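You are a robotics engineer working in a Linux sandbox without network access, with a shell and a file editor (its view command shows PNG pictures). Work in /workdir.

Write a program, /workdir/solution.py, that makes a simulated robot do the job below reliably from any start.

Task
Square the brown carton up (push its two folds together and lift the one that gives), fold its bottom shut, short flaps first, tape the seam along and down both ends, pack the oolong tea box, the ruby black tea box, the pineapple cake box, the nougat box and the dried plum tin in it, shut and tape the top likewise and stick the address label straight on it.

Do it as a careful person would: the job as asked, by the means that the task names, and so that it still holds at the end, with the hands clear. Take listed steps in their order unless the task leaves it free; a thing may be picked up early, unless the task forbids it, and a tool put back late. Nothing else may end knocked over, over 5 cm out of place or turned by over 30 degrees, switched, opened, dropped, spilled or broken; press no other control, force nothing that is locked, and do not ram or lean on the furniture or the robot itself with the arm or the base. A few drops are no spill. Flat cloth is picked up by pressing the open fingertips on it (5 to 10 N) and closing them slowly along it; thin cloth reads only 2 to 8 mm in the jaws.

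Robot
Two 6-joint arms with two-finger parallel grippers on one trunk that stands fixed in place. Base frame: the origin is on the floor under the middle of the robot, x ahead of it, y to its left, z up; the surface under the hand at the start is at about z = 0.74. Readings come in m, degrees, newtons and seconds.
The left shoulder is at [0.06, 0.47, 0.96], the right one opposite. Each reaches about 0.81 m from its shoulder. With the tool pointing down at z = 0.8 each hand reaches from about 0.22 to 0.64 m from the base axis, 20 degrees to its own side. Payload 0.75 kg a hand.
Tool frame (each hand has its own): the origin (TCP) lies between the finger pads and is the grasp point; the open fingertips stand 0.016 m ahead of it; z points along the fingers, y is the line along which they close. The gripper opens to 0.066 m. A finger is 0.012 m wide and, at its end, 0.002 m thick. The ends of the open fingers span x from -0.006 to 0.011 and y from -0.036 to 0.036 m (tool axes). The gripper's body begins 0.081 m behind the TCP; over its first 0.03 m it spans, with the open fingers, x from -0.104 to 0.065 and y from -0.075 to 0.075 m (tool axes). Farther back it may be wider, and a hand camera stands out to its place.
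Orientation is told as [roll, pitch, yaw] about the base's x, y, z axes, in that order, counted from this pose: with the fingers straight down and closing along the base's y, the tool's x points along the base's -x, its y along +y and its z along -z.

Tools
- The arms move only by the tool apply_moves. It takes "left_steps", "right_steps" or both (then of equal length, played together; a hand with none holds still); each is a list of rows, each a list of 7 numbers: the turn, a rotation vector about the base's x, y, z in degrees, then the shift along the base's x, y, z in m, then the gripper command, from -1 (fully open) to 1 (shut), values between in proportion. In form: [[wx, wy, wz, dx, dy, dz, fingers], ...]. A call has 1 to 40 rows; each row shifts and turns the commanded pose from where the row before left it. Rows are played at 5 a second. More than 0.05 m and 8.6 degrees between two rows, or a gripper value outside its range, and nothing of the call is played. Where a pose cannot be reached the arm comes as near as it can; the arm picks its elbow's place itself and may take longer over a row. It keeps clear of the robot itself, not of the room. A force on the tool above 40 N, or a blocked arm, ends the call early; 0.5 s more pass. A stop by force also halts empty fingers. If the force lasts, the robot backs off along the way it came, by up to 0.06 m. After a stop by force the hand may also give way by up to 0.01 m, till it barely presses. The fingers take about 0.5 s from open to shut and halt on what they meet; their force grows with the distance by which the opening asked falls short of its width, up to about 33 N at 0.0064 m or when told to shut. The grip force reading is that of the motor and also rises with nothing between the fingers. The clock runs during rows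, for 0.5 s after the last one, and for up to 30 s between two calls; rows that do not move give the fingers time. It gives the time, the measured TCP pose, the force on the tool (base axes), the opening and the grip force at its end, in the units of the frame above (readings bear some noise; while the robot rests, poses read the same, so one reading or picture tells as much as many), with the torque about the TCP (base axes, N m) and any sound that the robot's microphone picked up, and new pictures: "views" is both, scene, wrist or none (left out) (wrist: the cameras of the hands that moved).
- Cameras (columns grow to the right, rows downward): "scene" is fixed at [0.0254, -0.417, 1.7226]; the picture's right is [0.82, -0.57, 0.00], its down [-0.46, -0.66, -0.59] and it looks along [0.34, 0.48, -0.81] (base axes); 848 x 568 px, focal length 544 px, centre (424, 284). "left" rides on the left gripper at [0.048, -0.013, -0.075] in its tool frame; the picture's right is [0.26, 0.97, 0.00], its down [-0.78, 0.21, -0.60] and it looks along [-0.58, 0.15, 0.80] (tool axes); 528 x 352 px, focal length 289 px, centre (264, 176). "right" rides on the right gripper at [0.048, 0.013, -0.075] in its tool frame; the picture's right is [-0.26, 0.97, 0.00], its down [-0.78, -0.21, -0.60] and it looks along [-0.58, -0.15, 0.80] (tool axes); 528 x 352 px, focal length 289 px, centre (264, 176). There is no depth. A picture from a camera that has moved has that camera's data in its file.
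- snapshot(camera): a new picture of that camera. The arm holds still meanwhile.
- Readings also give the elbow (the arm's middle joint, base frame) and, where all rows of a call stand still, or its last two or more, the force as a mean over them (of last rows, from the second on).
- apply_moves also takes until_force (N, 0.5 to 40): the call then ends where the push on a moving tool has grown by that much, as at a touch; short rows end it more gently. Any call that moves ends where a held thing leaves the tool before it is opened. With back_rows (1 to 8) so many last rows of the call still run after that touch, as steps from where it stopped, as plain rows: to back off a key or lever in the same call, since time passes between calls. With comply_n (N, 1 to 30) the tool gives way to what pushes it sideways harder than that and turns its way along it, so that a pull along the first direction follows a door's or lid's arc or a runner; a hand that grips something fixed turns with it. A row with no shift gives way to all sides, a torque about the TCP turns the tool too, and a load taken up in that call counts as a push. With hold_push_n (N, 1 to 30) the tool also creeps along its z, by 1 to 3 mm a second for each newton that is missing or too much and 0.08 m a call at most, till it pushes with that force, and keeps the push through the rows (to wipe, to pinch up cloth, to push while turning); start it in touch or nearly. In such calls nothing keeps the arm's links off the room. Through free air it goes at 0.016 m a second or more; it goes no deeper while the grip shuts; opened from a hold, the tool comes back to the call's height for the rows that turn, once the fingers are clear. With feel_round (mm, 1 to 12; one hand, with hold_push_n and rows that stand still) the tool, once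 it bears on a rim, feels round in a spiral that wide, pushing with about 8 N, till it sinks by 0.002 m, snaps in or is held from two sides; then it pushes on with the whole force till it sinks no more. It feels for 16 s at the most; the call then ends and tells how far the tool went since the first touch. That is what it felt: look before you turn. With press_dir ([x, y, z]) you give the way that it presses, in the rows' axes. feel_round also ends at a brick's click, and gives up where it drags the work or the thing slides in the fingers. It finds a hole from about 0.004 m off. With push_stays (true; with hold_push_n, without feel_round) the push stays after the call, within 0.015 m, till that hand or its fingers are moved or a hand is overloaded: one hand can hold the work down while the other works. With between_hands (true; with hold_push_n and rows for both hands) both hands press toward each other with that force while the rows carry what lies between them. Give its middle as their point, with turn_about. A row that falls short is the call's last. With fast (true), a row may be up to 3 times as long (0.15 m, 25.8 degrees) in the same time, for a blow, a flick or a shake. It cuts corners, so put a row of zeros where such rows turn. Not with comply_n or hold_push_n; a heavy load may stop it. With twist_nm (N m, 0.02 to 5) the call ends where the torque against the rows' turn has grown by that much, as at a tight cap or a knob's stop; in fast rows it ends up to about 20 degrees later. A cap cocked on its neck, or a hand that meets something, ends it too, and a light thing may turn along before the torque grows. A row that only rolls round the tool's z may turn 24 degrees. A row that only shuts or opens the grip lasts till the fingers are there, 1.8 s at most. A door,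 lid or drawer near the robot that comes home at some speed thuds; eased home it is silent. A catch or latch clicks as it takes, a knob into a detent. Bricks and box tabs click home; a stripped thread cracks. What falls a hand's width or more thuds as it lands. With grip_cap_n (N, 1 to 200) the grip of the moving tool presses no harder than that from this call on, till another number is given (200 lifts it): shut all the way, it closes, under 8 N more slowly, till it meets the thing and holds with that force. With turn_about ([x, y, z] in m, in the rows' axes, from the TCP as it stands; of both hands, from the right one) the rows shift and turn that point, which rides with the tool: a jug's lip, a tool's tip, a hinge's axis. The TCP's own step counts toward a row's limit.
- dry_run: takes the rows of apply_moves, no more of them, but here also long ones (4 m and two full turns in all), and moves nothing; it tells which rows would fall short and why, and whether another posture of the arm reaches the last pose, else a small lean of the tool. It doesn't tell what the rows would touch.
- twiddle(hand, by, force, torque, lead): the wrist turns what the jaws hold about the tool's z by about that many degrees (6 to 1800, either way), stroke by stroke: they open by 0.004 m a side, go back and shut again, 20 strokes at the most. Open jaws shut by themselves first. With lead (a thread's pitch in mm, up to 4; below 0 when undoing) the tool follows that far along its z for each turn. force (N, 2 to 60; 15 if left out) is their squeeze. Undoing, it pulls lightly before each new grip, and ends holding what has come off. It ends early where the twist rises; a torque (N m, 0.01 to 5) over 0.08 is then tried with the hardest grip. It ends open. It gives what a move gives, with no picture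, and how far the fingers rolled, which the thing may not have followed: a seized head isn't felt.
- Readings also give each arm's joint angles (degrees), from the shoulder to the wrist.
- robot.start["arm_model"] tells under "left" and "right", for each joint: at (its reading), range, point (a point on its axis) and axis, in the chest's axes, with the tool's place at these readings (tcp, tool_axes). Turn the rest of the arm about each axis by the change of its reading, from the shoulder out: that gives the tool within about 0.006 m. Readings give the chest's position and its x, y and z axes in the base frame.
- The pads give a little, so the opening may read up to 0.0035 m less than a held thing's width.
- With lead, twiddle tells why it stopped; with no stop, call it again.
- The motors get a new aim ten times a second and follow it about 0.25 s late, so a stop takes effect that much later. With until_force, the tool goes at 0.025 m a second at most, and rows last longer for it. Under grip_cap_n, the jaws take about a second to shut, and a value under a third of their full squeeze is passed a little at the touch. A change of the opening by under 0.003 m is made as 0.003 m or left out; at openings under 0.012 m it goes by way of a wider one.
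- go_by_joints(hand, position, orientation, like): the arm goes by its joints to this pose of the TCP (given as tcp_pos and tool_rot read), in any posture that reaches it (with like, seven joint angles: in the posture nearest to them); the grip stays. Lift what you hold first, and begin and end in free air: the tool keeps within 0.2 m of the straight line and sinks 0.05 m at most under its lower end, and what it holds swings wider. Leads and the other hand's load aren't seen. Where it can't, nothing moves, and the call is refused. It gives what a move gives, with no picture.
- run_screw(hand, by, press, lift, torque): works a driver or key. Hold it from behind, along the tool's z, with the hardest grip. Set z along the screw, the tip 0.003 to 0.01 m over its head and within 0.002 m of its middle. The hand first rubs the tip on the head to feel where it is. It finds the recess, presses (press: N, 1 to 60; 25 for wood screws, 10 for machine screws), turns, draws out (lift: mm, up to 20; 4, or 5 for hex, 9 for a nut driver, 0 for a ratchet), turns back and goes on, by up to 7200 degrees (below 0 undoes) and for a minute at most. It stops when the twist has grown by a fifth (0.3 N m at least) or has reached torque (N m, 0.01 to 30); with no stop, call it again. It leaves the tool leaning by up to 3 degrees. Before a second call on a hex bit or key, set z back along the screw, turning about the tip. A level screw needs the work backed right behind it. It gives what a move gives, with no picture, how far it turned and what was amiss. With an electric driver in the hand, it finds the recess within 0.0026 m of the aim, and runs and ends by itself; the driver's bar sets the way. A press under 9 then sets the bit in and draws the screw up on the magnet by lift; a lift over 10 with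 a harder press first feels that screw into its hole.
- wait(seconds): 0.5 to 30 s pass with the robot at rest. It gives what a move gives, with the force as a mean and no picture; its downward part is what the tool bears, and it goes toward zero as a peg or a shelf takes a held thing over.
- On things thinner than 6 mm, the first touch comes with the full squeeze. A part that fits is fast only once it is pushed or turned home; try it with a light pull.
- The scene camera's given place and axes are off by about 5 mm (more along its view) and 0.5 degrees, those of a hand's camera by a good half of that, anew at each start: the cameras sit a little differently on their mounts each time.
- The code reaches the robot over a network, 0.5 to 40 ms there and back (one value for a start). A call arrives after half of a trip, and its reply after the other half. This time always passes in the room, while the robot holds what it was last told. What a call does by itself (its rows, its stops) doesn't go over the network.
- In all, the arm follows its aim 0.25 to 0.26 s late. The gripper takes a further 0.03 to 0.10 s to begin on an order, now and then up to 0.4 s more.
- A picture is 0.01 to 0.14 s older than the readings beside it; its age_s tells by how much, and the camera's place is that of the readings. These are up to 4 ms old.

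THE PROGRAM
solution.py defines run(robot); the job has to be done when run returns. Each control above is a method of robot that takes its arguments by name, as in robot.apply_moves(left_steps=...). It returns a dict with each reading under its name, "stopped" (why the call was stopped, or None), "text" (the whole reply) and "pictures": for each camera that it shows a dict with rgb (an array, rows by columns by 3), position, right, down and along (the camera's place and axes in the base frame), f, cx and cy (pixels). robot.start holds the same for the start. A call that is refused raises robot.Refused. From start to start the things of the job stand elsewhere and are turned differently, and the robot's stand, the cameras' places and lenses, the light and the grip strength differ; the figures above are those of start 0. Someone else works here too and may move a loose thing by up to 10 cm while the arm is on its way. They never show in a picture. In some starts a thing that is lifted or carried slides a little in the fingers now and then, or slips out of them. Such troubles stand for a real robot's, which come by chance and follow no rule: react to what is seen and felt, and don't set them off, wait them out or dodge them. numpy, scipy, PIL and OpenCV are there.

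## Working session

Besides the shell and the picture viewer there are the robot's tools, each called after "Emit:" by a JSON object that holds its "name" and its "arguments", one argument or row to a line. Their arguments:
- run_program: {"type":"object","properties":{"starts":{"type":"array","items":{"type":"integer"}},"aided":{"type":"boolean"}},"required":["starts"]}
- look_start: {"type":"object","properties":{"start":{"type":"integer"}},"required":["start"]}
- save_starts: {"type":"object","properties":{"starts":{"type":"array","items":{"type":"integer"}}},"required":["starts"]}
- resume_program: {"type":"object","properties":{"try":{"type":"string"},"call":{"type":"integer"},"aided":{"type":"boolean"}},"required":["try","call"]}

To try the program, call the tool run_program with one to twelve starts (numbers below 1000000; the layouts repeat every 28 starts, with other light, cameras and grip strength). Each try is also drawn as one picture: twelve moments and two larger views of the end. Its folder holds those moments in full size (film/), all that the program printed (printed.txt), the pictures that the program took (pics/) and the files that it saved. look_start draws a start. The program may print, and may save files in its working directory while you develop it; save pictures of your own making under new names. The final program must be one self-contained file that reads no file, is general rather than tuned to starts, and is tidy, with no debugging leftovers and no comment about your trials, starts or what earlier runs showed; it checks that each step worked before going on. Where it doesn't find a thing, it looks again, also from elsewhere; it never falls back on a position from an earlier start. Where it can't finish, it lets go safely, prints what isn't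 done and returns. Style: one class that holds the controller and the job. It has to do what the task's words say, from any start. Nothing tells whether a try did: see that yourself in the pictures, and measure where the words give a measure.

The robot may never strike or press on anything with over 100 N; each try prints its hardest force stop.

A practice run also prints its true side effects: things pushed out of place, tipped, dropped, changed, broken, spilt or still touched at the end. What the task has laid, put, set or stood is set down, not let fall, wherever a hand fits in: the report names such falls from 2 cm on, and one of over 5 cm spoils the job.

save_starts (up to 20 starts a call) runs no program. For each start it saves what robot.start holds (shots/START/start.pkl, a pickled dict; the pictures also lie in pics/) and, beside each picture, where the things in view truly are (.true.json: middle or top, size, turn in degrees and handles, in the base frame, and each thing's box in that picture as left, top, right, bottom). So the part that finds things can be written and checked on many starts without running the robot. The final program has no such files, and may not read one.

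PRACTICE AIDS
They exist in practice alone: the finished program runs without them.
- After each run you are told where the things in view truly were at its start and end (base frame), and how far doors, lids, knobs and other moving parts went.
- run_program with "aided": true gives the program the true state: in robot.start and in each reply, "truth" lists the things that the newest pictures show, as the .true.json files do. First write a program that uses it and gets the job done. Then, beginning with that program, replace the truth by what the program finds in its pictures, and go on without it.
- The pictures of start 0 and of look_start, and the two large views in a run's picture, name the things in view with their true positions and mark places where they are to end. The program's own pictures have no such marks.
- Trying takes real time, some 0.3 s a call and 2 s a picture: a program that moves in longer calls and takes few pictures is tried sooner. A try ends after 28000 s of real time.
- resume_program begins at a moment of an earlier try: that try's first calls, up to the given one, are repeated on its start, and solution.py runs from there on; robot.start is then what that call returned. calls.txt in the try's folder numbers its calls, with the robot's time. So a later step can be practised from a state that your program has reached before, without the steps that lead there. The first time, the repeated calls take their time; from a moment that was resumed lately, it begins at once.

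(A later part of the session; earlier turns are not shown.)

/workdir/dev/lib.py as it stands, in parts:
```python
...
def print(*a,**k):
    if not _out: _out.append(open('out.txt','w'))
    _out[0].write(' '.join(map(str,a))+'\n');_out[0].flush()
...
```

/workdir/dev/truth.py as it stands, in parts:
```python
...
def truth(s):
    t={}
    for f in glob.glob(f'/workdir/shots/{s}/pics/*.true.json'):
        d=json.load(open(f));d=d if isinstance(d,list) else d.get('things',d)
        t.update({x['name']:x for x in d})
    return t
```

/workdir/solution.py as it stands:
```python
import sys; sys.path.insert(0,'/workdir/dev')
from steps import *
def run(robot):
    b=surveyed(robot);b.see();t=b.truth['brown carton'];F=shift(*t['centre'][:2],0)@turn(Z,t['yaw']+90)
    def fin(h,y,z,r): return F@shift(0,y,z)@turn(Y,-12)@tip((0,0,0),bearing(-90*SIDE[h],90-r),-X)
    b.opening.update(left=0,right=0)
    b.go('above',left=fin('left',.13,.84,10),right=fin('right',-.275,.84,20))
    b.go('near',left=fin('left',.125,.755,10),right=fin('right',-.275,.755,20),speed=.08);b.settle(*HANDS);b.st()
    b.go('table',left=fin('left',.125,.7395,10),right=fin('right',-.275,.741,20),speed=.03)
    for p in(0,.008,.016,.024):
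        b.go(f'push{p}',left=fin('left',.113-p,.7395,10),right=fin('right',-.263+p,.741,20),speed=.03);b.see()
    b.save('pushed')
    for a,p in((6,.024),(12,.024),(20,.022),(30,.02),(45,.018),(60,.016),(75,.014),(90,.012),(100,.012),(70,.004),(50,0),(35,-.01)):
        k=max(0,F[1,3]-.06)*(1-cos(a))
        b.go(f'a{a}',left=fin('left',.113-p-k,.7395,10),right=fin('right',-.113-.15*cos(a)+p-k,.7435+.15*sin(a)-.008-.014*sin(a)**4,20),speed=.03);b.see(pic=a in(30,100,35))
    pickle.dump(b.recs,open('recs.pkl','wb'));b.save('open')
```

```bash
cd /workdir; cat dev/steps.py; cat dev/fake.py dev/truth.py dev/cal.py
```

```text
from dev import *
L=.1135
def turnover(b,goal):
    W=.02;b.opening.update(left=W,right=W)
    def grab(h,C,a,gap):
        s=SIDE[h]
        T=turn(Z,42*s)@tip((0,0,0),(0,-s,0),Z)
        T=pose(-T[:3,1]*(W/2+.002)*np.sign(T[1,1]*-s))@T
        return C@turn(Y,50+a)@shift(y=s*(L+gap))@T
    B=b.box();pen=.010
    for z0,z1,B1 in((.848,.8185,B),(.8185,.8105,goal)):
        C=B@shift(z=z0);D=B1@shift(z=z1-.002);d=difference(B,B1)
        P={h:[grab(h,C,0,-pen)]+[grab(h,advanced(B,d*a/90)@shift(z=.895),a,-pen) for a in range(0,91,10)]+[grab(h,D,90,-pen)] for h in HANDS}
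        if z0>.84:
            for h in HANDS: b.reach(h,shift(z=.08)@grab(h,C,0,.04),[grab(h,C,0,.025)]+P[h])
        b.go(**{h:grab(h,C,0,.02) for h in HANDS});b.settle(*HANDS)
        b.go('squeeze',**{h:P[h][0] for h in HANDS},speed=.03)
        b.go('turn',**{h:P[h][1:] for h in HANDS},speed=.06,spin=25);b.see()
        b.go(**{h:[grab(h,D,90,.02)] for h in HANDS},speed=.05)
        if z0>.84: b.go(**{h:[grab(h,B@shift(z=.85),a,.025) for a in range(90,-1,-15)] for h in HANDS})
    b.go('up',**{h:[shift(z=.16)@grab(h,D,90,.04)] for h in HANDS});b.see()
def splay(b,B):
    Hh=.845
    b.opening.update(left=OPEN,right=OPEN)
    short=lambda h,d,z:B@tip((0,SIDE[h]*(.11-d),Hh+z),(0,-SIDE[h]*cos(62),-sin(62)),-Z)
    for h in HANDS: b.reach(h,short(h,.035,.13),[short(h,-.052,-.025)])
    path=((.03,.058),(-.02,.05),(-.045,.025),(-.052,-.012))
    b.go('short',**{h:[short(h,d,z) for d,z in path] for h in HANDS},speed=.06,dwell=8);b.see()
    b.go('up',**{h:[short(h,-.055,.04),short(h,-.055,.11)] for h in HANDS});b.see()
    lng=lambda h,d,z:B@tip((SIDE[h]*(.075-d),SIDE[h]*.005,Hh+z),(0,-SIDE[h]*cos(45),-sin(45)),-Z)
    b.opening.update(left=0,right=0)
    b.go('over',**{h:lng(h,.03,.11) for h in HANDS})
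    b.go('long',**{h:[lng(h,d,z) for d,z in path] for h in HANDS},speed=.06,dwell=8);b.see()
    b.go('up',**{h:[lng(h,-.055,.04),lng(h,-.055,.11),shift(0,SIDE[h]*.2,0)@lng(h,0.075,.15)] for h in HANDS});b.see()
GOODS=[('oolong tea box',.038,.043,-.050),('ruby black tea box',.038,.043,.050),('pineapple cake box',.034,-.042,-.069),('nougat box',.034,-.042,.005),('dried plum tin',.038,-.040,.074)]
def pack(b,B0,caps):
    for (name,h,x,y),cap in zip(GOODS,caps):
        B=B0 if FAKE else upright(b);t=b.truth[name];c=vec(*t['centre']);A=pose(c)@turn(Z,wrap(t['yaw']+90,180))
        lean=17*min(1,abs(y)/.05+.4);side=1 if y>.02 else -1
        held=pose((0,0,h/2-.006))@turn(Y,-lean)@DOWN
        pick=A@held
        yh=np.clip(y,-.035,.052);tilt=-17*np.sign(x)
        def at(x1,y,z): return B@shift(x1,y,.7475+z)@turn_about((-.026*np.sign(x),0,0),Y,tilt)@shift(z=h/2)@turn(Z,90*side)@held
        route=[shift(z=.16)@pick,at(0,yh,.15),at(x*.5,yh,.05),at(x,y,.02),at(x,y,-.001)]
        b.opening['left']=OPEN
        b.reach('left',shift(z=.15)@pick,[pick]+route);b.see()
        b.go(left=shift(z=.035)@pick);b.settle('left')
        b.go('down',left=pick,speed=.06)
        b.jaws(left=0,grip_cap_n=cap);b.st('grip',['left']);log(b.reading['left_grasp_force'])
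        b.go(left=route[0]);b.see()
        b.go('carry',left=route[1],spin=35);b.see()
        b.go('in',left=route[2:],speed=.06);b.see()
        b.jaws(left=b.width('left')+.009);b.see()
        b.go('out',left=[at(x,y,.03),at(x*.5,yh,.06),at(0,yh,.15)],speed=.08);b.see()
    b.go('away',left=shift(0,.2,.03)@b.aim('left'));b.see(pic=True)
def bearing(azimuth,pitch): return vec(cos(azimuth)*cos(pitch),sin(azimuth)*cos(pitch),-sin(pitch))
def hold_pose(B,H,n=0,z=0,az=0): return B@tip((n,.06,H+z),bearing(-90-az,28),-Z)
def close(b,B,H,start,pic=True):
    S=H-.006
    def short(h,d,z,lean):
        s=SIDE[h];return B@tip((0,s*(.11-d),S+z),bearing(-90*s,90-lean),-X)
    first=[(-.085,.02,45),(-.045,.032,45)] if start<-30 else [(-.04,.05,30)]
    path=first+[(-.01,.052,30),(.03,.052,22),(.04,.025,22),(.04,-.012,22),(.036,-.04,22)]
    P={h:[short(h,*p) for p in path] for h in HANDS}
    b.opening.update(left=0,right=0)
    for h in HANDS: b.reach(h,shift(z=.10)@P[h][0],P[h])
    b.go('out',**{h:P[h][0] for h in HANDS});b.settle(*HANDS)
    b.go('short',**{h:P[h][1:] for h in HANDS},speed=.06,dwell=5);b.see()
    wedge=lambda y,z:B@tip((.035,y,S+z),bearing(-90,85),-X)
    b.go('rise',left=[short('left',.04,0,22),short('left',.04,.06,15)],right=[short('right',.04,-.012,30),short('right',.04,-.012,48)]);b.see()
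    b.opening['left']=OPEN
    b.go('above',left=wedge(.018,.065))
    b.go('wedge',left=[wedge(.018,-.016),wedge(0,-.02)],speed=.05);b.see(pic=pic)
    def arc(t,r=.052,off=.007): return .0768-r*sin(t)+off*cos(t),H-.0025+r*cos(t)+off*sin(t)
    def front(t,r=.05,off=.006,dz=0):
        n,z=arc(t,r,off);return B@tip((-n,-.06,z+dz),bearing(70,30),-Z)@turn(Z,ROLL)@shift(y=.011)
    b.go('leave',right=[short('right',0,.03,50),short('right',-.04,.07,50)]);b.see()
    P=[front(t) for t in np.arange(start-10,76,15)]+[front(90,off=-.005)]
    out=B@shift(x=-.03,y=-.09)@inverse(B)@P[0];b.opening['right']=.02
    b.reach('right',shift(z=.08)@out,[out]+P)
    b.go('front',right=[out,B@shift(x=-.03)@inverse(B)@P[0]]);b.see()
    b.go('front',right=P[:-3],speed=.05);b.see(pic=pic)
    b.go('flat',right=P[-3:],speed=.05);b.see(pic=pic)
    b.go('unwedge',left=wedge(0,.11));b.see()
    W=.04;b.opening['left']=W
    def back(t,r=.052,off=.006):
        n,z=arc(t,r,off);return hold_pose(B,0,n+W/2+.003,z,18 if t<70 else 9*(t<85))
    P=[back(t) for t in np.arange(start-10,76,15)]+[back(90,off=.003)]
    out=B@shift(x=.02,y=.02)@inverse(B)@P[0]
    b.reach('left',shift(z=.11)@out,[out]+P)
    b.go('back',left=out);b.see()
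    b.go('back',left=P[:-3],speed=.05);b.see(pic=pic)
    b.go('back',left=P[-3:],speed=.05);b.see()
    b.go('slide',left=[hold_pose(B,H,0,.001),hold_pose(B,H,0,-.004)],speed=.05);b.see(pic=pic)
    b.go('free',right=[front(90,dz=.03),B@shift(y=-.15)@inverse(B)@front(90,dz=.1)]);b.see(pic=pic)
ROLL=45

def boxnow(b,H,fake):
    if FAKE: return fake
    t=b.truth['brown carton'];B=turn(Z,t['yaw']+90);c=vec(*t['centre'])+.0768*B[:3,0]*(1 if H>.9 else -1)
    return shift(c[0],c[1],0)@B
def slip(g,p):
    w=g[:3,2];p0=np.degrees(np.arcsin(g[1,0]));a=turn(w,1)@g
    return turn(w,(p-p0)*np.sign(a[1,0]-g[1,0]))@g
def beta_of(g): return np.degrees(np.arctan2(-g[0,0],g[2,0]))
def take_gun(b):
    t=b.truth[GUN];home=pose(t['centre'])@turn(Z,t['yaw'])@pose(-GC);b.home=home
    pick=home@pose(GH+(.01,0,0))@turn(Y,-48)@DOWN
    b.opening['right']=OPEN
    up=shift(-.03,0,.11)@pick;b.swing('right',postures('right',up)[0][0]);b.st('above',['right'])
    b.go(right=shift(-.02,0,.03)@pick);b.settle('right')
    b.go('down',right=pick,speed=.05);b.jaws(right=0,grip_cap_n=200);b.st('grip',['right'])
    g=inverse(pick)@home;b.gin=g;b.armed=1
    nose=(0.008,0,-.029)
    def lay(bank,be,dz=0): return shift(z=dz)@home@turn_about(nose,Y,90-bank)@inverse(turn(Y,42-be)@g)
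    b.go('raise',right=[lay(k,k-48) for k in(75,60,45,32)]+[lay(32,-16,.05)],speed=.08);
    if FAKE: b.gin=turn(Y,58)@g
    b.see()
    be=beta_of(b.gin)
    if be>-23: b.go('tilt',right=b.aim('right')@turn(Y,-(be+26)),spin=15)
    if FAKE: b.gin=turn(Y,68)@g
    b.see()
def put_gun(b):
    g=b.gin;be=beta_of(g);nose=(0.008,0,-.029);home=b.home
    def lay(bank,be1,dz=0): return shift(z=dz)@home@turn_about(nose,Y,90-bank)@inverse(turn(Y,be-be1)@slip(g,0))
    b.go('hang',right=[lay(25,be,.06)]);b.see()
    b.go('lay',right=[lay(25+65*k,be+(42-be)*k,.002) for k in(0,.25,.5,.75,1)],speed=.07);b.see()
    b.jaws(right=OPEN);b.go('off',right=[shift(-.02,0,.10)@b.aim('right')],speed=.08);b.armed=0;b.see()
def tape(b,B,H,place,back):
    R=.012;b.B=B
    g0=slip(b.gin,0)
    G=lambda y,z,phi,p:b.B@gunframe((0,y,z),phi)@inverse(slip(g0,p))
    b.go('over',right=[G(-.2,H+.06,70,0),G(.005,H+.04,50,0)]);b.see()
    g0=slip(b.gin,0)
    b.go('tack',right=[G(.005,H+.025,50,0),G(.005,H+R-.015,50,0),G(-.085,H+R-.015,50,0)],speed=.04);b.see()
    b.go('snap',right=[G(-.09,H+.03,50,0),G(-.23,H+.06,50,0)],speed=.06);b.see()
    b.go('lift',left=shift(z=.07)@b.aim('left'),speed=.05);b.see(pic=True)
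    push=lambda B,y,z:B@tip((0,y,H+z),bearing(-90,35),-Z)
    b.opening['left']=OPEN
    b.go('behind',left=[push(B,L+.03,.05),push(B,L+.025,-.05)],right=shift(y=-.06)@b.aim('right'))
    b.go('push',left=[push(B,L+.006,-.05),push(place,L+.004,-.05)],speed=.05);b.see()
    b.go('off',left=[push(place,L+.025,-.05),push(place,L+.04,.06)]);b.see(pic=True)
    B=b.B=boxnow(b,H,place)
    hold=lambda z:B@tip((-.055,.06,z),bearing(-35,35),-Z)@turn(Z,HROLL)@shift(y=.011*np.sign(HROLL))
    b.opening['left']=.02
    b.reach('left',hold(H+.05),[hold(H)]);b.go('hold',left=hold(H-.009),speed=.03);b.see();b.save('hold')
    strip(b,H,back)
def strip(b,H,back):
    R=.012;g0=slip(b.gin,0)
    G=lambda y,z,phi,p:b.B@gunframe((0,y,z),phi)@inverse(slip(g0,p))
    b.go('over',right=[G(0,H+.05,45,0),G(L+.035,H+.04,45,0)]);b.see();g0=slip(b.gin,0)
    b.go('over',right=[G(L+.032,H,50,0),G(L+.03,H-.037,68,0)]);b.see()
    b.go('in',right=G(L+R-.012,H-.037,82,6.5),speed=.02,spin=5);b.see()
    b.go('up',right=G(L+R-.012,H-.005,72,6.5),speed=.02);b.see()
    b.go('corner',right=[G(L+R-.008,H+.008,60,6.5),G(L-.005,H+R+.002,50,6.5),G(L-.012,H+R-.01,50,6.5)],speed=.02,spin=15);b.see()
    b.go('top',right=[G(0,H+R-.012,45,6.5),G(-L+.012,H+R-.012,38,6.5)],speed=.04);b.see()
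    b.go('ease',right=G(-L+.010,H+R+.006,38,0),speed=.03,spin=8);b.see(pic=True)
    b.go('corner',right=[G(-L-R-.008,H+R+.006,35,0),G(-L-R-.006,H-.008,35,0)],speed=.03);b.see(pic=True)
    b.go('wall',right=[G(-L-R+.012,H-.012,35,-6.5)],speed=.02,spin=6);b.see(pic=True)
    b.go('down',right=G(-L-R+.012,H-.042,35,-6.5),speed=.02);b.see(pic=True)
    b.go('cut',right=G(-L-R+.010,H-.042,58,-6.5),spin=10);b.see()
    b.go('back',right=G(-L-R-.02,H-.042,40,-3),spin=15);b.see(pic=True)
    b.go('lift',left=[shift(-.03,.05,.06)@b.aim('left'),shift(-.03,.3,.12)@b.aim('left')])
    b.go('push',right=G(-L-R+back,H-.045,40,-6.5),speed=.05);b.see()
    b.go('away',right=[G(-L-R+back-.04,H-.045,40,-6.5),G(-L-R+back-.06,H+.04,50,0)],speed=.08);b.see(pic=True)
HROLL=45
"""offline stand-in: python3 dev/fake.py RUN CALL  (follows rows exactly, reports joint limits)"""
import sys,os,glob,pickle,copy
sys.path.insert(0,'/workdir/dev');sys.path.insert(0,'/workdir')
os.environ['FAKE']='1'
import lib
from lib import *
class Fake:
    class Refused(Exception): pass
    def __init__(s,r,truth):
        s.r=dict(r);s.truth=truth;s.q={h:joints(r,h) for h in HANDS};s.P={h:[np.array(r[h+'_tcp_pos']),rpy(r[h+'_tool_rot'])] for h in HANDS};s.start=s.out()
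    def out(s,text=''):
        r=dict(s.r);r.update(text=text,stopped=None,truth=s.truth,pictures={c:dict(rgb=np.zeros((4,4,3),np.uint8)) for c in('scene','left','right')})
        for h in HANDS:
            r[h+'_tcp_pos']=list(s.P[h][0]);r[h+'_tool_rot']=list(torpy(s.P[h][1]));q=s.q[h]*(V(-1,1,1,-1,1,-1) if h=='left' else 1);r[h+'_joint angles']=list(np.insert(q,2,0));r[h+'_force']=[0,0,0]
        return r
    def apply_moves(s,left_steps=None,right_steps=None,**k):
        t=''
        for h,rows in(('left',left_steps),('right',right_steps)):
            if not rows: continue
            mg=999;dm=0
            for w in rows:
                s.P[h]=[s.P[h][0]+w[3:6],vr(w[:3])@s.P[h][1]];q,m,d=ik(h,*s.P[h],s.q[h]);s.q[h]=q;mg=min(mg,m);dm=max(dm,d)
            t+=f'{h[0]}q{I(s.q[h])} m{mg:.0f} d{dm:.3f} '
        return s.out('')
    def go_by_joints(s,hand,position,orientation,like=None):
        s.P[hand]=[np.array(position),rpy(orientation)];s.q[hand]=ik(hand,*s.P[hand],joints({hand+'_joint angles':like},hand) if like else s.q[hand])[0];return s.out()
    def snapshot(s,**k): return s.out()
    def wait(s,**k): return s.out()
if __name__=='__main__':
    d=glob.glob(f'/workdir/runs/{sys.argv[1]}*')[0];n=int(sys.argv[2])
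    st=[x for x in (pickle.load(open(f,'rb')) for f in glob.glob(d+'/st_*.pkl')) if x['n']==n and 'r' in x]
    if st: r,truth=st[0]['r'],list(st[0]['truth'].values())
    else:
        r=[x for x in pickle.load(open(d+'/hist.pkl','rb')) if x['n']<=n][-1]['r']
        truth=[x for x in (pickle.load(open(f,'rb')) for f in sorted(glob.glob(d+'/p[0-9]*scene.pkl'))) if x['r']['time_s']<=r['time_s']+1][-1]['truth']
    os.makedirs('/tmp/fk',exist_ok=True);os.chdir('/tmp/fk');open('out.txt','w').close()
    import solution
    try: solution.run(Fake(r,truth))
    except Exception:
        import traceback;traceback.print_exc(limit=-4)
    sys.stdout.write(''.join(l for l in open('out.txt') if not l.startswith(('    ','C('))))
import json,glob
def truth(s):
    t={}
    for f in glob.glob(f'/workdir/shots/{s}/pics/*.true.json'):
        d=json.load(open(f));d=d if isinstance(d,list) else d.get('things',d)
        t.update({x['name']:x for x in d})
    return t
import sys,glob
sys.path.insert(0,'/workdir/dev')
from dev import *
def load(f,sub=None):
    d=pickle.load(open(f,'rb'));j=Job.__new__(Job);j.mount=d['mount'];j.plan={h:np.zeros(6) for h in HANDS}
    V=d['views'] if sub is None else [v for i,v in enumerate(d['views']) if sub(i)]
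    t=time.time();e,c=j.calibrate(V);return j,V,d['truth'],e,c,time.time()-t
if __name__=='__main__':
  for r in sys.argv[1:]:
    f=glob.glob(f'/workdir/runs/{r}/survey.pkl')[0];j,V,T,e,c,t=load(f);sd=np.sqrt(np.diag(c))
    print(f,'%.1fs'%t,'med %.2f'%DEBUG['med'],I(DEBUG['n']));print(' zero',e[18:].round(2));print(' sd  ',sd[18:].round(2));print(' mount',(e[:18].reshape(3,6)*[1,1,1,1e3,1e3,1e3]).round(1).ravel(),'wob',(DEBUG['wob'].std(0)*[1,1,1,1e3,1e3,1e3]).round(2))
```

```bash
cd /workdir; cat runs/060_start0/out.txt; ls runs/060_start0 runs/020_start0 runs/022_start0 runs/023_start0 runs/024_start0; python3 -c "
import sys;sys.path.insert(0,'dev')
from truth import *
t=truth(0)
for k,v in t.items(): print(k,{a:b for a,b in v.items() if a not in('name','box')})
"
```

```text
       carton(470,155,742,-90,0) lw=2 
[35] 83s above l:(471,288,858) e(1,0,2) r(0,-1,0) F(-4,2,0) w0 r:(467,-124,862) e(-2,2,7) r(1,-1,-1) F(-4,-4,0) w0 
[36] 85s near l:(471,281,774) e(1,-1,3) r(0,-1,0) F(2,-1,2) w0 r:(465,-124,774) e(-4,2,4) r(0,-1,-1) F(0,0,2) w0 
[38] 86s  l:(470,283,771) e(1,0,0) r(0,-1,0) F(-1,0,2) w0 r:(470,-125,769) e(0,0,-1) r(0,0,1) F(-5,-4,2) w0 
[39] 88s table l:(470,283,757) e(0,0,2) r(0,0,0) F(-7,4,7) w0 r:(472,-124,758) e(3,1,2) r(0,0,0) F(-1,-1,2) w0 
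[40] 89s push0 l:(472,277,757) e(3,6,1) r(0,0,0) F(-5,5,6) w0 r:(470,-114,756) e(1,-1,0) r(0,0,1) F(-4,-4,2) w0 
       Kw=178 
[42] 90s push0.008 l:(472,272,757) e(3,9,1) r(0,0,0) F(-6,11,8) w0 r:(470,-107,756) e(1,-2,0) r(0,0,1) F(-5,-7,2) w0 
       carton(470,162,742,-90,0) 
[44] 90s push0.016 l:(473,271,756) e(4,17,1) r(1,0,1) F(-12,20,16) w0 r:(475,-107,757) e(5,-10,0) r(-1,0,1) F(-6,-16,8) w0 
       carton(472,162,742,-89,0) 
[46] 92s push0.024 l:(474,271,757) e(4,24,1) r(1,0,1) F(-15,25,18) w0 r:(479,-108,756) e(10,-18,0) r(-1,0,0) F(-7,-22,9) w0 
SAVED pushed call 47
[48] 92s a6 l:(474,270,757) e(5,24,1) r(1,0,1) F(-8,23,15) w0 r:(475,-109,758) e(6,-20,-8) r(-2,1,0) F(6,-8,-4) w0 
       carton(473,160,742,-89,0) 
[50] 94s a12 l:(475,270,757) e(5,25,1) r(1,0,1) F(-12,26,16) w0 r:(476,-108,773) e(7,-20,-9) r(-2,1,0) F(-1,-18,-3) w0 
       carton(473,160,746,-89,2) 
[52] 95s a20 l:(475,270,757) e(6,27,1) r(1,0,1) F(-14,26,18) w0 r:(479,-107,796) e(10,-18,-5) r(-2,0,0) F(-2,-15,-2) w0 
       carton(474,160,754,-89,6) 
[54] 96s a30 l:(477,267,757) e(7,29,1) r(1,0,1) F(-15,28,18) w0 r:(482,-106,823) e(13,-19,-2) r(-2,0,-1) F(0,-16,-1) w0 
       carton(477,158,761,-89,10) 
  [56] !! stopped in row 4 (left hand): the force on the tool passed its limit at 40 N (the readings are from after the stop); the commanded pose is now the measured one
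[56] 98s a45 l:(478,264,757) e(0,0,0) r(0,0,0) F(3,-1,0) w0 r:(488,-107,837) e(0,0,0) r(0,0,0) F(2,2,2) w0 
       carton(480,153,752,-88,5) 
[58] 100s a60 l:(472,212,760) e(3,5,5) r(1,0,0) F(-3,4,2) w0 r:(473,-66,877) e(3,4,5) r(0,0,1) F(-1,0,-3) w0 
       carton(480,102,742,-87,0) 
[60] 102s a75 l:(474,192,761) e(5,5,5) r(0,-1,0) F(-4,5,2) w0 r:(471,-55,886) e(2,4,2) r(0,0,1) F(-4,-5,0) w0 
       carton(480,82,742,-86,0) 
[62] 103s a90 l:(473,169,760) e(4,5,4) r(0,-1,0) F(-4,6,2) w0 r:(471,-41,890) e(1,5,4) r(1,0,1) F(-5,-5,-1) w0 
       carton(481,58,742,-84,0) 
[64] 104s a100 l:(474,151,758) e(5,4,2) r(0,-1,0) F(-5,5,3) w0 r:(470,-32,889) e(0,5,3) r(1,0,1) F(-5,-6,0) w0 
       carton(482,41,742,-84,0) 
[66] 107s a70 l:(472,207,762) e(2,3,6) r(0,-1,0) F(4,-4,-3) w0 r:(471,-68,884) e(2,6,4) r(1,0,1) F(6,5,-1) w0 
[68] 109s a50 l:(473,237,761) e(4,0,5) r(0,-1,0) F(5,-3,-2) w0 r:(471,-87,864) e(2,7,4) r(1,0,1) F(6,5,-1) w0 
[70] 110s a35 l:(473,264,761) e(3,1,6) r(0,-1,0) F(4,-4,-2) w0 r:(471,-108,838) e(1,6,3) r(1,0,1) F(0,2,3) w0 
SAVED open call 71
runs/020_start0:
calls.txt
film
film.png
hist.pkl
log.txt
out.txt
p01__scene.pkl
p01__scene.png
p02__scene.pkl
p02__scene.png
pics
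printed.txt
solution.py
st_a95.pkl
st_rest.pkl

runs/022_start0:
calls.txt
film
film.png
hist.pkl
log.txt
out.txt
p01__left.pkl
p01__left.png
p02__scene.pkl
p02__scene.png
p03__scene.pkl
p03__scene.png
pics
printed.txt
solution.py
st_stood.pkl

runs/023_start0:
calls.txt
film
film.png
hist.pkl
log.txt
out.txt
p01__scene.pkl
p01__scene.png
p02__scene.pkl
p02__scene.png
p03__scene.pkl
p03__scene.png
p04__scene.pkl
p04__scene.png
pics
printed.txt
solution.py
st_sq.pkl
st_two.pkl

runs/024_start0:
calls.txt
film
film.png
hist.pkl
log.txt
out.txt
p01__scene.pkl
p01__scene.png
pics
printed.txt
solution.py
st_free.pkl

runs/060_start0:
calls.txt
film
film.png
log.txt
out.txt
p01__scene.pkl
p01__scene.png
p02__scene.pkl
p02__scene.png
p03__scene.pkl
p03__scene.png
pics
printed.txt
recs.pkl
solution.py
st_open.pkl
st_pushed.pkl
brown carton {'centre': [0.47, 0.155, 0.742], 'size': [0.22, 0.101, 0.004], 'yaw': -90.0, 'tilt': 0, 'foot_top_z': [0.74, 0.743]}
oolong tea box {'centre': [0.555, 0.452, 0.766], 'size': [0.052, 0.09, 0.038], 'yaw': -92.0, 'tilt': 0, 'foot_top_z': [0.747, 0.785]}
brown carton inside {'top': [0.425, 0.155, 0.818], 'size': [0.208, 0.138], 'yaw': -90.0}
ruby black tea box {'centre': [0.551, 0.358, 0.766], 'size': [0.052, 0.09, 0.038], 'yaw': -92.0, 'tilt': 0, 'foot_top_z': [0.747, 0.785]}
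pineapple cake box {'centre': [0.442, 0.456, 0.764], 'size': [0.052, 0.068, 0.034], 'yaw': -92.0, 'tilt': 0, 'foot_top_z': [0.747, 0.781]}
nougat box {'centre': [0.438, 0.362, 0.764], 'size': [0.052, 0.068, 0.034], 'yaw': -92.0, 'tilt': 0, 'foot_top_z': [0.747, 0.781]}
dried plum tin {'centre': [0.343, 0.413, 0.766], 'size': [0.055, 0.055, 0.038], 'yaw': -92.0, 'tilt': 0, 'foot_top_z': [0.747, 0.785]}
address label {'centre': [0.419, -0.387, 0.815], 'size': [0.076, 0.114, 0.0], 'yaw': -91.0, 'tilt': 0, 'foot_top_z': [0.814, 0.816]}
label feeder {'centre': [0.445, -0.388, 0.777], 'size': [0.12, 0.118, 0.075], 'yaw': -91.0, 'tilt': 0, 'foot_top_z': [0.74, 0.815]}
white parts board {'centre': [0.455, 0.409, 0.743], 'size': [0.19, 0.31, 0.007], 'yaw': -92.0, 'tilt': 0, 'foot_top_z': [0.74, 0.747]}
brown carton left bottom flap {'centre': [0.385, 0.19, 0.748], 'handles': [[0.355, 0.166, 0.749]], 'moves': 'turns', 'axis': [0.0, -1.0, 0.03], 'pivot': [0.423, 0.19, 0.748], 'now': 0.0, 'shut_open': [90.0, 0.0]}
brown carton front bottom flap {'centre': [0.381, 0.155, 0.742], 'handles': [[0.351, 0.191, 0.742]], 'moves': 'turns', 'axis': [0.0, 1.0, 0.0], 'pivot': [0.419, 0.155, 0.742], 'now': 0.0, 'shut_open': [90.0, 0.0]}
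brown carton left wall {'centre': [0.47, 0.19, 0.748], 'moves': 'turns', 'axis': [-1.0, 0.0, 0.0], 'pivot': [0.47, 0.115, 0.749], 'now': 2.0, 'shut_open': [90.0, 0.0]}
red tape gun {'centre': [0.492, -0.218, 0.769], 'size': [0.307, 0.125, 0.058], 'yaw': 3.0, 'tilt': 0, 'foot_top_z': [0.74, 0.798], 'handles': [[0.4, -0.241, 0.769]]}
brown carton left top flap {'centre': [0.555, 0.19, 0.748], 'handles': [[0.585, 0.19, 0.748]], 'moves': 'turns', 'axis': [0.0, 1.0, -0.03], 'pivot': [0.517, 0.19, 0.748], 'now': 0.0, 'shut_open': [90.0, 0.0]}
brown carton front top flap {'centre': [0.559, 0.155, 0.742], 'handles': [[0.589, 0.155, 0.742]], 'moves': 'turns', 'axis': [0.0, -1.0, 0.0], 'pivot': [0.521, 0.155, 0.742], 'now': 0.0, 'shut_open': [90.0, 0.0]}
```

View /workdir/start0/pics/000_scene.png

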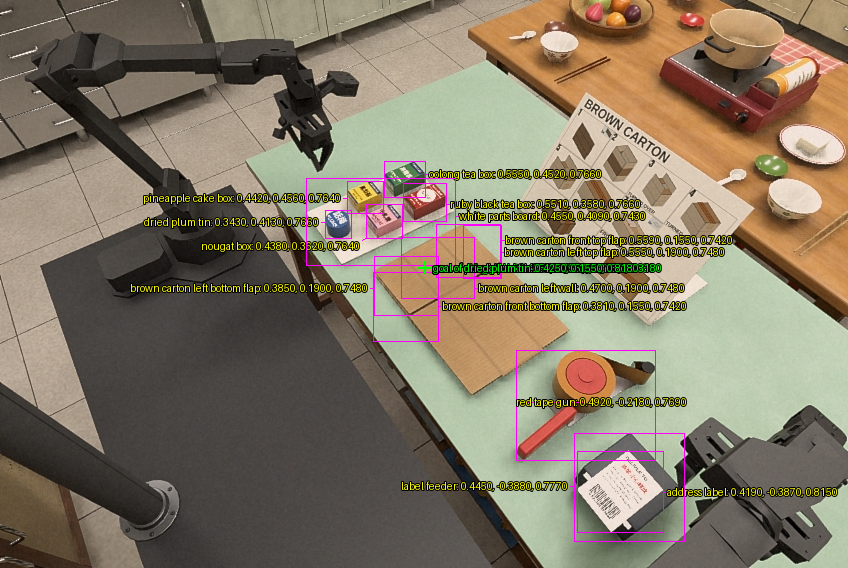

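```bash
cd /workdir; cat runs/020_start0/solution.py; cut -c1-230 runs/020_start0/out.txt; for r in 022 023 024; do echo == $r; cat runs/${r}_start0/solution.py; cut -c1-260 runs/${r}_start0/out.txt; done
```

```text
import sys; sys.path.insert(0,'/workdir/dev')
from lib import *
def run(robot):
    b=Bot(robot,'/workdir/runs/010_start0/st_open.pkl')
    yv=0.039
    def C(a): t=np.radians(a);return V(0.455,yv-0.15*np.cos(t),0.7435+0.15*np.sin(t))
    for a,r,pre,lp in ((15,5,V(0,.022,.02),.008),(25,10,V(0,.014,.018),.008),(40,15,V(0,.01,.012),.004),(55,18,V(0,.008,.0),0),(65,18,V(0,.008,-.008),0),(75,18,V(0,.008,-.012),0),(85,20,V(0,.008,-.014),0),(95,25,V(0,.008,-.016),0)):
        R=Ry(-15)@Rx(r)@R0
        b.go(right=(C(a)+V(0,-.004,-.007)-0.016*R[:,2]+pre,R),left=(b.cmd['left'][0]+V(0,lp,0),),v=0.008,say=f'a{a}');b.see()
    b.pic('scene');b.save('a95')
    b.go(right=(C(50)+V(0,-.03,.02),R),v=0.015);b.see(tag='released')
    b.go(right=(C(30)+V(0,-.04,.05),R),v=0.015);b.see(tag='released')
    b.call('wait',seconds=10);b.see(tag='later')
    b.pic('scene');b.save('rest')
[15] 17s a15 l:(457,264,756) e(10,17,10) r(0,-1,2) F(4,15,10) w0 r:(453,-107,792) e(2,-18,-19) r(-4,1,-1) F(6,-4,-1) w0  
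     Kbf=0.0 Kw=167.0 lbf=0.0 ltf=0.0 lw=13.0 rbf=-0.0 rtf=-0.0  C[0.474, 0.148, 0.742] y-91.0 t0
[17] 18s a25 l:(456,264,756) e(9,9,10) r(0,-2,1) F(10,7,10) w0 r:(454,-105,818) e(3,-15,-15) r(-3,1,-1) F(5,-4,-1) w0  
     Kw=166.8 fbf=0.0 lbf=0.0 ltf=0.0 lw=13.2 rbf=-0.0 rtf=-0.0  C[0.474, 0.148, 0.75] y-91.0 t4
[19] 20s a40 l:(455,264,756) e(8,5,10) r(0,-2,1) F(11,1,6) w0 r:(450,-90,840) e(-1,-16,-20) r(-3,2,-1) F(0,-5,-2) w0  
     Kbf=0.0 Kw=146.2 fbf=0.0 lbf=0.0 ltf=0.0 lw=33.8 rbf=-0.0  C[0.473, 0.147, 0.743] y-91.0 t0
[21] 21s a55 l:(455,264,756) e(8,6,10) r(0,-1,1) F(9,2,7) w0 r:(459,-64,869) e(8,-16,-5) r(-2,0,-1) F(0,-10,5) w0  
     Kbf=0.0 Ktf=0.0 Kw=130.1 fbf=0.0 lbf=0.0 ltf=0.0 lw=49.9 rbf=-0.0  C[0.476, 0.147, 0.742] y-89.0 t0
[23] 22s a65 l:(454,264,756) e(7,5,10) r(0,-1,1) F(9,1,7) w0 r:(454,-32,885) e(3,-7,6) r(0,-1,-1) F(-4,-8,1) w0  
     Kbf=0.0 Ktf=0.0 Kw=114.3 fbf=0.0 lbf=0.0 ltf=0.0 lw=65.7 rbf=-0.0  C[0.475, 0.146, 0.743] y-90.0 t0
[25] 23s a75 l:(454,264,756) e(7,6,10) r(0,-1,2) F(8,5,4) w0 r:(456,-11,888) e(5,-10,4) r(-1,-1,-1) F(-6,-14,3) w0  
     Kbf=0.0 Kw=105.2 fbf=0.0 lbf=0.0 ltf=0.0 lw=74.8 rbf=-0.0 rtf=-0.0 rw=74.8  C[0.476, 0.146, 0.743] y-89.0 t0
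[27] 25s a85 l:(454,272,756) e(7,13,10) r(0,-1,3) F(-1,16,12) w0 r:(470,1,892) e(19,-23,6) r(-2,-1,-2) F(-8,-24,7) w0  
     Kbf=0.0 Kw=97.7 lbf=0.0 ltf=0.0 lw=82.4 rbf=-0.0 rtf=-0.0 rw=82.3  C[0.483, 0.14, 0.742] y-86.0 t0
[29] 26s a95 l:(458,283,756) e(11,24,10) r(0,-1,4) F(-2,29,11) w0 r:(477,19,890) e(26,-30,6) r(-3,-1,-3) F(-8,-30,9) w0  
     Kbf=0.0 Kw=86.9 lbf=0.0 ltf=0.0 lw=93.1 rbf=-0.0 rtf=-0.0 rw=93.1  C[0.49, 0.13, 0.742] y-85.0 t0
SAVED a95 call 31
    released Kbf=0.0 Ktf=0.0 Kw=114.5 lbf=0.0 ltf=0.0 lw=65.5 rbf=-0.0 rw=65.5  C[0.478, 0.088, 0.742] y-92.0 t0
    released Kbf=0.0 Ktf=0.0 Kw=143.9 lbf=0.0 lw=36.1 rbf=-0.0  C[0.479, 0.106, 0.742] y-92.0 t0
    later Kbf=0.0 Ktf=0.0 Kw=143.9 lbf=0.0 lw=36.1 rbf=-0.0  C[0.479, 0.106, 0.742] y-92.0 t0
SAVED rest call 38
== 022
import sys; sys.path.insert(0,'/workdir/dev')
from lib import *
def run(robot):
    b=Bot(robot,'/workdir/runs/020_start0/st_rest.pkl')
    b.go(left=([.40,.28,.95],),right=([.36,-.35,1.0],R0,-1));b.see();print(parts(b))
    c=V(.386,-.012,.834)
    R=frame([.866,-.5,0],y=[0,0,1]);p=c+V(0.005,0.075,0)
    b.go(left=[(p-0.1*R[:,2]+V(0,0,.05),R,-1),(p-0.07*R[:,2],R)],say='pre');b.pic('left')
    b.go(left=(p,R),v=0.015,say='in');b.grip('left',1,say='grip');b.see();print(parts(b))
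    b.go(left=[(V(p[0]+.02,p[1],.92),Ry(25)@R),(V(p[0]+.05,p[1],.975),Ry(55)@R),(V(.48,p[1],.98),Ry(90)@R)],v=0.015,w=5,hold=2,say='up');b.pic('scene');print(parts(b))
    b.go(left=(V(.48,p[1],.955),),v=0.008,hold=2,say='down');b.pic('scene');print(parts(b));b.save('stood')
     Kbf=0.0 fbf=0.4 lbf=0.0 ltf=0.0 lw=36.1  C[0.479, 0.106, 0.742] y-92.0 t0
C(479,106,742)y-92.0t0 Kbf(386,-12,834)=0 fbf(390,109,742)=0 lbf(396,159,789)=0 ltf(566,153,789)=0 lw(481,156,789)=36 
[41] 47s pre l:(316,108,866) e(-14,10,32) r(1,1,-1) F(-2,2,3) w66  left hand out of reach, approached as far as the arm can: row 21 (row 21: the arm would meet the robot's body; short by 0.029 m and 0.0 degrees)
[43] 49s in l:(373,74,864) e(-18,10,31) r(1,1,-1) F(-2,4,2) w66  
[44] 50s grip l:(373,72,863) e(-18,9,29) r(1,1,-1) F(-1,2,3) w2  
     Kbf=-0.4 Ktf=0.0 Kw=138.6 fbf=0.4 lbf=0.0 lw=41.4 rbf=-0.0 rw=41.4  C[0.475, 0.103, 0.749] y-90.0 t3
C(475,103,749)y-90.0t3 Kbf(391,-13,853)=-0 Ktf(568,-12,846)=0 Kw(479,-13,849)=139 fbf(387,103,753)=0 lbf(393,156,807)=0 lw(477,156,804)=41 rbf(392,-66,798)=-0 rw(477,-66,795)=41 
[46] 55s up l:(462,72,1005) e(-18,9,25) r(0,1,-1) F(-7,4,-4) w2  
C(358,96,885)y-89.0t87 Kbf(462,-14,977)=-2 Ktf(470,-9,799)=0 Kw(466,-11,888)=137 fbf(353,94,974)=0 lbf(408,152,974)=0 lw(412,154,889)=43 rbf(407,-71,969)=-0 rw(412,-69,884)=43 
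[48] 57s down l:(465,69,986) e(-15,6,31) r(0,0,0) F(1,0,3) w2  
C(363,95,868)y-89.0t88 Kbf(466,-16,959)=-1 Ktf(472,-13,782)=0 Kw(469,-15,870)=138 fbf(359,94,957)=0 lbf(412,150,955)=0 lw(415,151,871)=42 rbf(413,-72,952)=-0 rw(416,-71,868)=42 
SAVED stood call 49
== 023
import sys; sys.path.insert(0,'/workdir/dev')
from lib import *
def run(robot):
    b=Bot(robot,'/workdir/runs/022_start0/st_stood.pkl')
    RL=Rx(-38)@Rz(-90)@R0;RR=Rx(38)@Rz(90)@R0
    M=V(.413,.04,.962)
    def pins(a,M=M):
        t=np.radians(a);d=V(.075*np.sin(t)+.002,-.075*np.cos(t)+.07,0)
        return M+d,M-d
    l,r=pins(42)
    b.grip('left',-1)
    b.go(left=(l,RL),right=[(r+V(0,-.1,.1),RR),(r+V(0,-.04,.05),RR)],say='pre');b.go(right=(r,RR),v=0.015,say='in')
    b.go(left=(None,None,1),right=(None,None,1),hold=2,say='grip');b.pic('scene');print(parts(b));b.save('two')
    cur=42
    def to(a):
        nonlocal cur
        A=np.linspace(cur,a,int(abs(a-cur)/6)+2)[1:];cur=a
        b.go(left=[(pins(x)[0],) for x in A],right=[(pins(x)[1],) for x in A],hold=1,say=f'to {a}');b.see()
    for a,back in ((120,60),(140,70),(155,80),(168,88)):
        to(a)
        if a>150:b.pic('scene')
        to(back)
        b.go(right=(None,None,gw(.05)),hold=2);b.see(tag='free')
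        b.go(right=(None,None,1),hold=2)
    b.pic('scene');print(parts(b));b.save('sq')
resync left
[51] 62s pre l:(464,54,961) e(-1,0,-1) r(0,0,0) F(0,0,2) w66 r:(360,-17,1014) e(-1,-3,2) r(0,1,0) F(-4,-5,-1) w66  
[52] 64s in r:(361,22,965) e(0,-4,3) r(0,1,0) F(-3,-5,-1) w66  
[53] 65s grip l:(464,54,959) e(-1,-1,-3) r(0,0,0) F(-2,0,0) w2 r:(361,23,965) e(0,-2,3) r(0,1,0) F(-2,-4,0) w2  
C(364,98,867)y-90.0t88 Kbf(463,-15,958)=-0 Ktf(469,-15,781)=0 Kw(466,-15,870)=139 fbf(363,98,955)=3 lbf(414,154,953)=-2 lw(416,153,868)=41 rbf(409,-71,953)=-4 rw(414,-70,868)=41 
SAVED two call 54
[55] 69s to 120 l:(478,141,956) e(-2,-7,-5) r(-1,1,0) F(7,-8,4) w2 r:(340,-60,964) e(-6,8,3) r(1,0,1) F(2,9,4) w2  
     Kbf=0.4 Ktf=0.5 Kw=69.5 fbf=2.2 lbf=-15.8 ltf=-1.1 lw=110.5 rbf=-19.9 rw=110.5  C[0.338, 0.015, 0.866] y-88.0 t90
[57] 72s to 60 l:(479,76,956) e(-1,3,-6) r(0,1,0) F(-5,4,0) w2 r:(345,4,966) e(-1,-3,4) r(0,0,1) F(-4,-5,0) w2  
     Kbf=0.9 Ktf=0.6 Kw=119.9 fbf=1.3 lbf=-4.6 lw=60.1 rbf=-9.9 rw=60.1  C[0.344, 0.079, 0.868] y-89.0 t90
    free Kbf=0.7 Ktf=0.6 Kw=120.1 fbf=1.3 lbf=-4.6 lw=59.9 rbf=-6.5 rw=59.9  C[0.345, 0.079, 0.867] y-89.0 t90
[62] 79s to 140 l:(463,163,957) e(0,-4,-5) r(-1,2,1) F(8,-6,4) w2 r:(355,-80,965) e(-7,7,3) r(0,1,2) F(1,7,4) w2  
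     Kbf=0.5 Kw=51.1 fbf=2.8 lbf=-19.7 ltf=-1.1 lw=128.9 rbf=-20.7 rw=128.9  C[0.352, -0.005, 0.866] y-87.0 t90
[64] 82s to 70 l:(488,89,959) e(2,5,-3) r(0,1,0) F(-4,5,0) w2 r:(342,-8,968) e(1,-3,6) r(0,0,1) F(-3,-5,1) w2  
     Kbf=0.9 Ktf=-0.4 Kw=109.5 fbf=0.6 lbf=-6.9 lw=70.5 rbf=-9.2 rw=70.5  C[0.343, 0.069, 0.869] y-89.0 t90
    free Kbf=0.5 Ktf=-0.3 Kw=110.0 fbf=0.9 lbf=-6.9 lw=70.0 rbf=-7.7 rw=70.0  C[0.342, 0.069, 0.868] y-89.0 t90
[69] 89s to 155 l:(447,170,957) e(0,-7,-5) r(-1,2,1) F(8,-11,4) w3 r:(366,-90,967) e(-14,8,5) r(0,0,3) F(-6,7,0) w3  
     Kbf=0.4 Ktf=-2.0 Kw=45.0 fbf=2.6 lbf=-19.9 lw=135.0 rbf=-19.5 rw=135.0  C[0.357, -0.015, 0.868] y-83.0 t90
[72] 93s to 80 l:(490,104,958) e(1,8,-3) r(0,1,0) F(-6,7,1) w2 r:(338,-20,971) e(1,-3,9) r(1,0,1) F(-4,-4,2) w2  
     Kbf=1.9 Ktf=-0.6 Kw=99.3 fbf=-1.4 lbf=-8.2 lw=80.7 rbf=-10.2 rw=80.7  C[0.338, 0.058, 0.872] y-89.0 t91
    free Kbf=0.5 Ktf=-0.4 Kw=100.1 fbf=-1.0 lbf=-8.3 lw=79.9 rbf=-7.8 rw=79.9  C[0.338, 0.057, 0.868] y-89.0 t90
[77] 100s to 168 l:(431,178,957) e(0,-5,-5) r(-1,2,2) F(10,-13,2) w5 r:(375,-91,969) e(-20,12,7) r(1,0,4) F(-11,8,0) w4  
     Kbf=-3.4 Kw=45.0 fbf=-0.2 lbf=-15.6 ltf=-1.1 lw=135.0 rbf=-14.8 rw=135.0  C[0.361, -0.016, 0.866] y-77.0 t90
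[80] 104s to 88 l:(490,114,957) e(0,7,-5) r(0,1,0) F(-6,5,0) w2 r:(336,-31,970) e(0,-4,8) r(1,0,1) F(-3,-5,3) w2  
     Kbf=0.4 Ktf=-0.7 Kw=91.3 fbf=0.1 lbf=-9.5 lw=88.7 rbf=-7.0 rw=88.7  C[0.337, 0.046, 0.867] y-89.0 t90
    free Kbf=0.6 Ktf=1.5 Kw=93.2 fbf=0.5 lbf=-9.5 lw=86.8 rbf=-7.0 rw=86.8  C[0.338, 0.046, 0.867] y-88.0 t90
C(337,47,867)y-89.0t90 Kbf(490,42,956)=0 Ktf(490,42,779)=1 Kw(490,42,868)=93 fbf(337,47,955)=1 lbf(410,162,952)=-9 lw(411,156,867)=87 rbf(415,-72,952)=-7 rw(416,-67,867)=87 
SAVED sq call 85
== 024
import sys; sys.path.insert(0,'/workdir/dev')
from lib import *
def run(robot):
    b=Bot(robot,'/workdir/runs/023_start0/st_sq.pkl')
    RL=Rx(-15)@Rz(-90)@R0;RR=Rx(30)@Rz(90)@R0
    M=V(.413,.04,.962)
    def pins(a,M=M):
        t=np.radians(a);d=V(.075*np.sin(t)+.002,-.075*np.cos(t)+.07,0)
        return M+d,M-d
    cur=88
    def to(a):
        nonlocal cur
        A=np.linspace(cur,a,int(abs(a-cur)/6)+2)[1:];cur=a
        b.go(left=[(pins(x)[0],) for x in A],right=[(pins(x)[1],) for x in A],hold=1,say=f'to {a}');b.see()
    to(146);b.call('wait',seconds=8);to(100)
    b.go(left=(None,None,-1),right=(None,None,-1),hold=2)
    b.go(left=(b.cmd['left'][0]+V(0,.03,.09),),right=(b.cmd['right'][0]+V(0,-.03,.09),));b.see(tag='free')
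    b.go(left=([.40,.30,1.05],R0,1),right=([.38,-.30,1.05],R0,1));b.call('wait',seconds=8)
    b.pic('scene');print(b.flaps());print(parts(b));b.save('free')
[86] 110s to 146 l:(459,170,956) e(2,-2,-5) r(-1,1,1) F(9,-5,4) w2 r:(362,-87,970) e(-7,5,8) r(1,0,2) F(-4,2,3) w2  
     Kbf=0.6 Ktf=-2.2 Kw=46.2 fbf=2.5 lbf=-21.0 lw=133.8 rbf=-16.5 rw=133.8  C[0.358, -0.008, 0.866] y-86.0 t90
[89] 121s to 100 l:(488,127,956) e(-1,4,-6) r(0,1,0) F(-6,4,1) w2 r:(338,-48,970) e(0,-4,8) r(0,0,1) F(-3,-5,1) w2  
     Kbf=0.4 Ktf=-1.3 Kw=80.2 fbf=1.2 lbf=-12.8 lw=99.8 rbf=-9.7 rw=99.8  C[0.338, 0.031, 0.866] y-89.0 t90
    free Kbf=0.4 Ktf=1.3 Kw=88.5 fbf=1.2 lbf=-9.5 lw=91.5 rbf=-7.9 rw=91.5  C[0.338, 0.024, 0.866] y-74.0 t90
Kbf=0.4 Ktf=1.3 Kw=88.5 fbf=1.2 lbf=-9.5 ltf=-1.1 lw=91.5 rbf=-7.9 rw=91.5  C[0.338, 0.024, 0.866] y-74.0 t90
C(338,24,866)y-74.0t90 Kbf(485,70,955)=0 Ktf(484,70,778)=1 Kw(485,70,866)=88 fbf(339,24,955)=1 lbf(379,161,951)=-10 ltf(381,155,782)=-1 lw(381,155,866)=92 rbf(444,-65,951)=-8 rw(442,-60,866)=92 
SAVED free call 96
```

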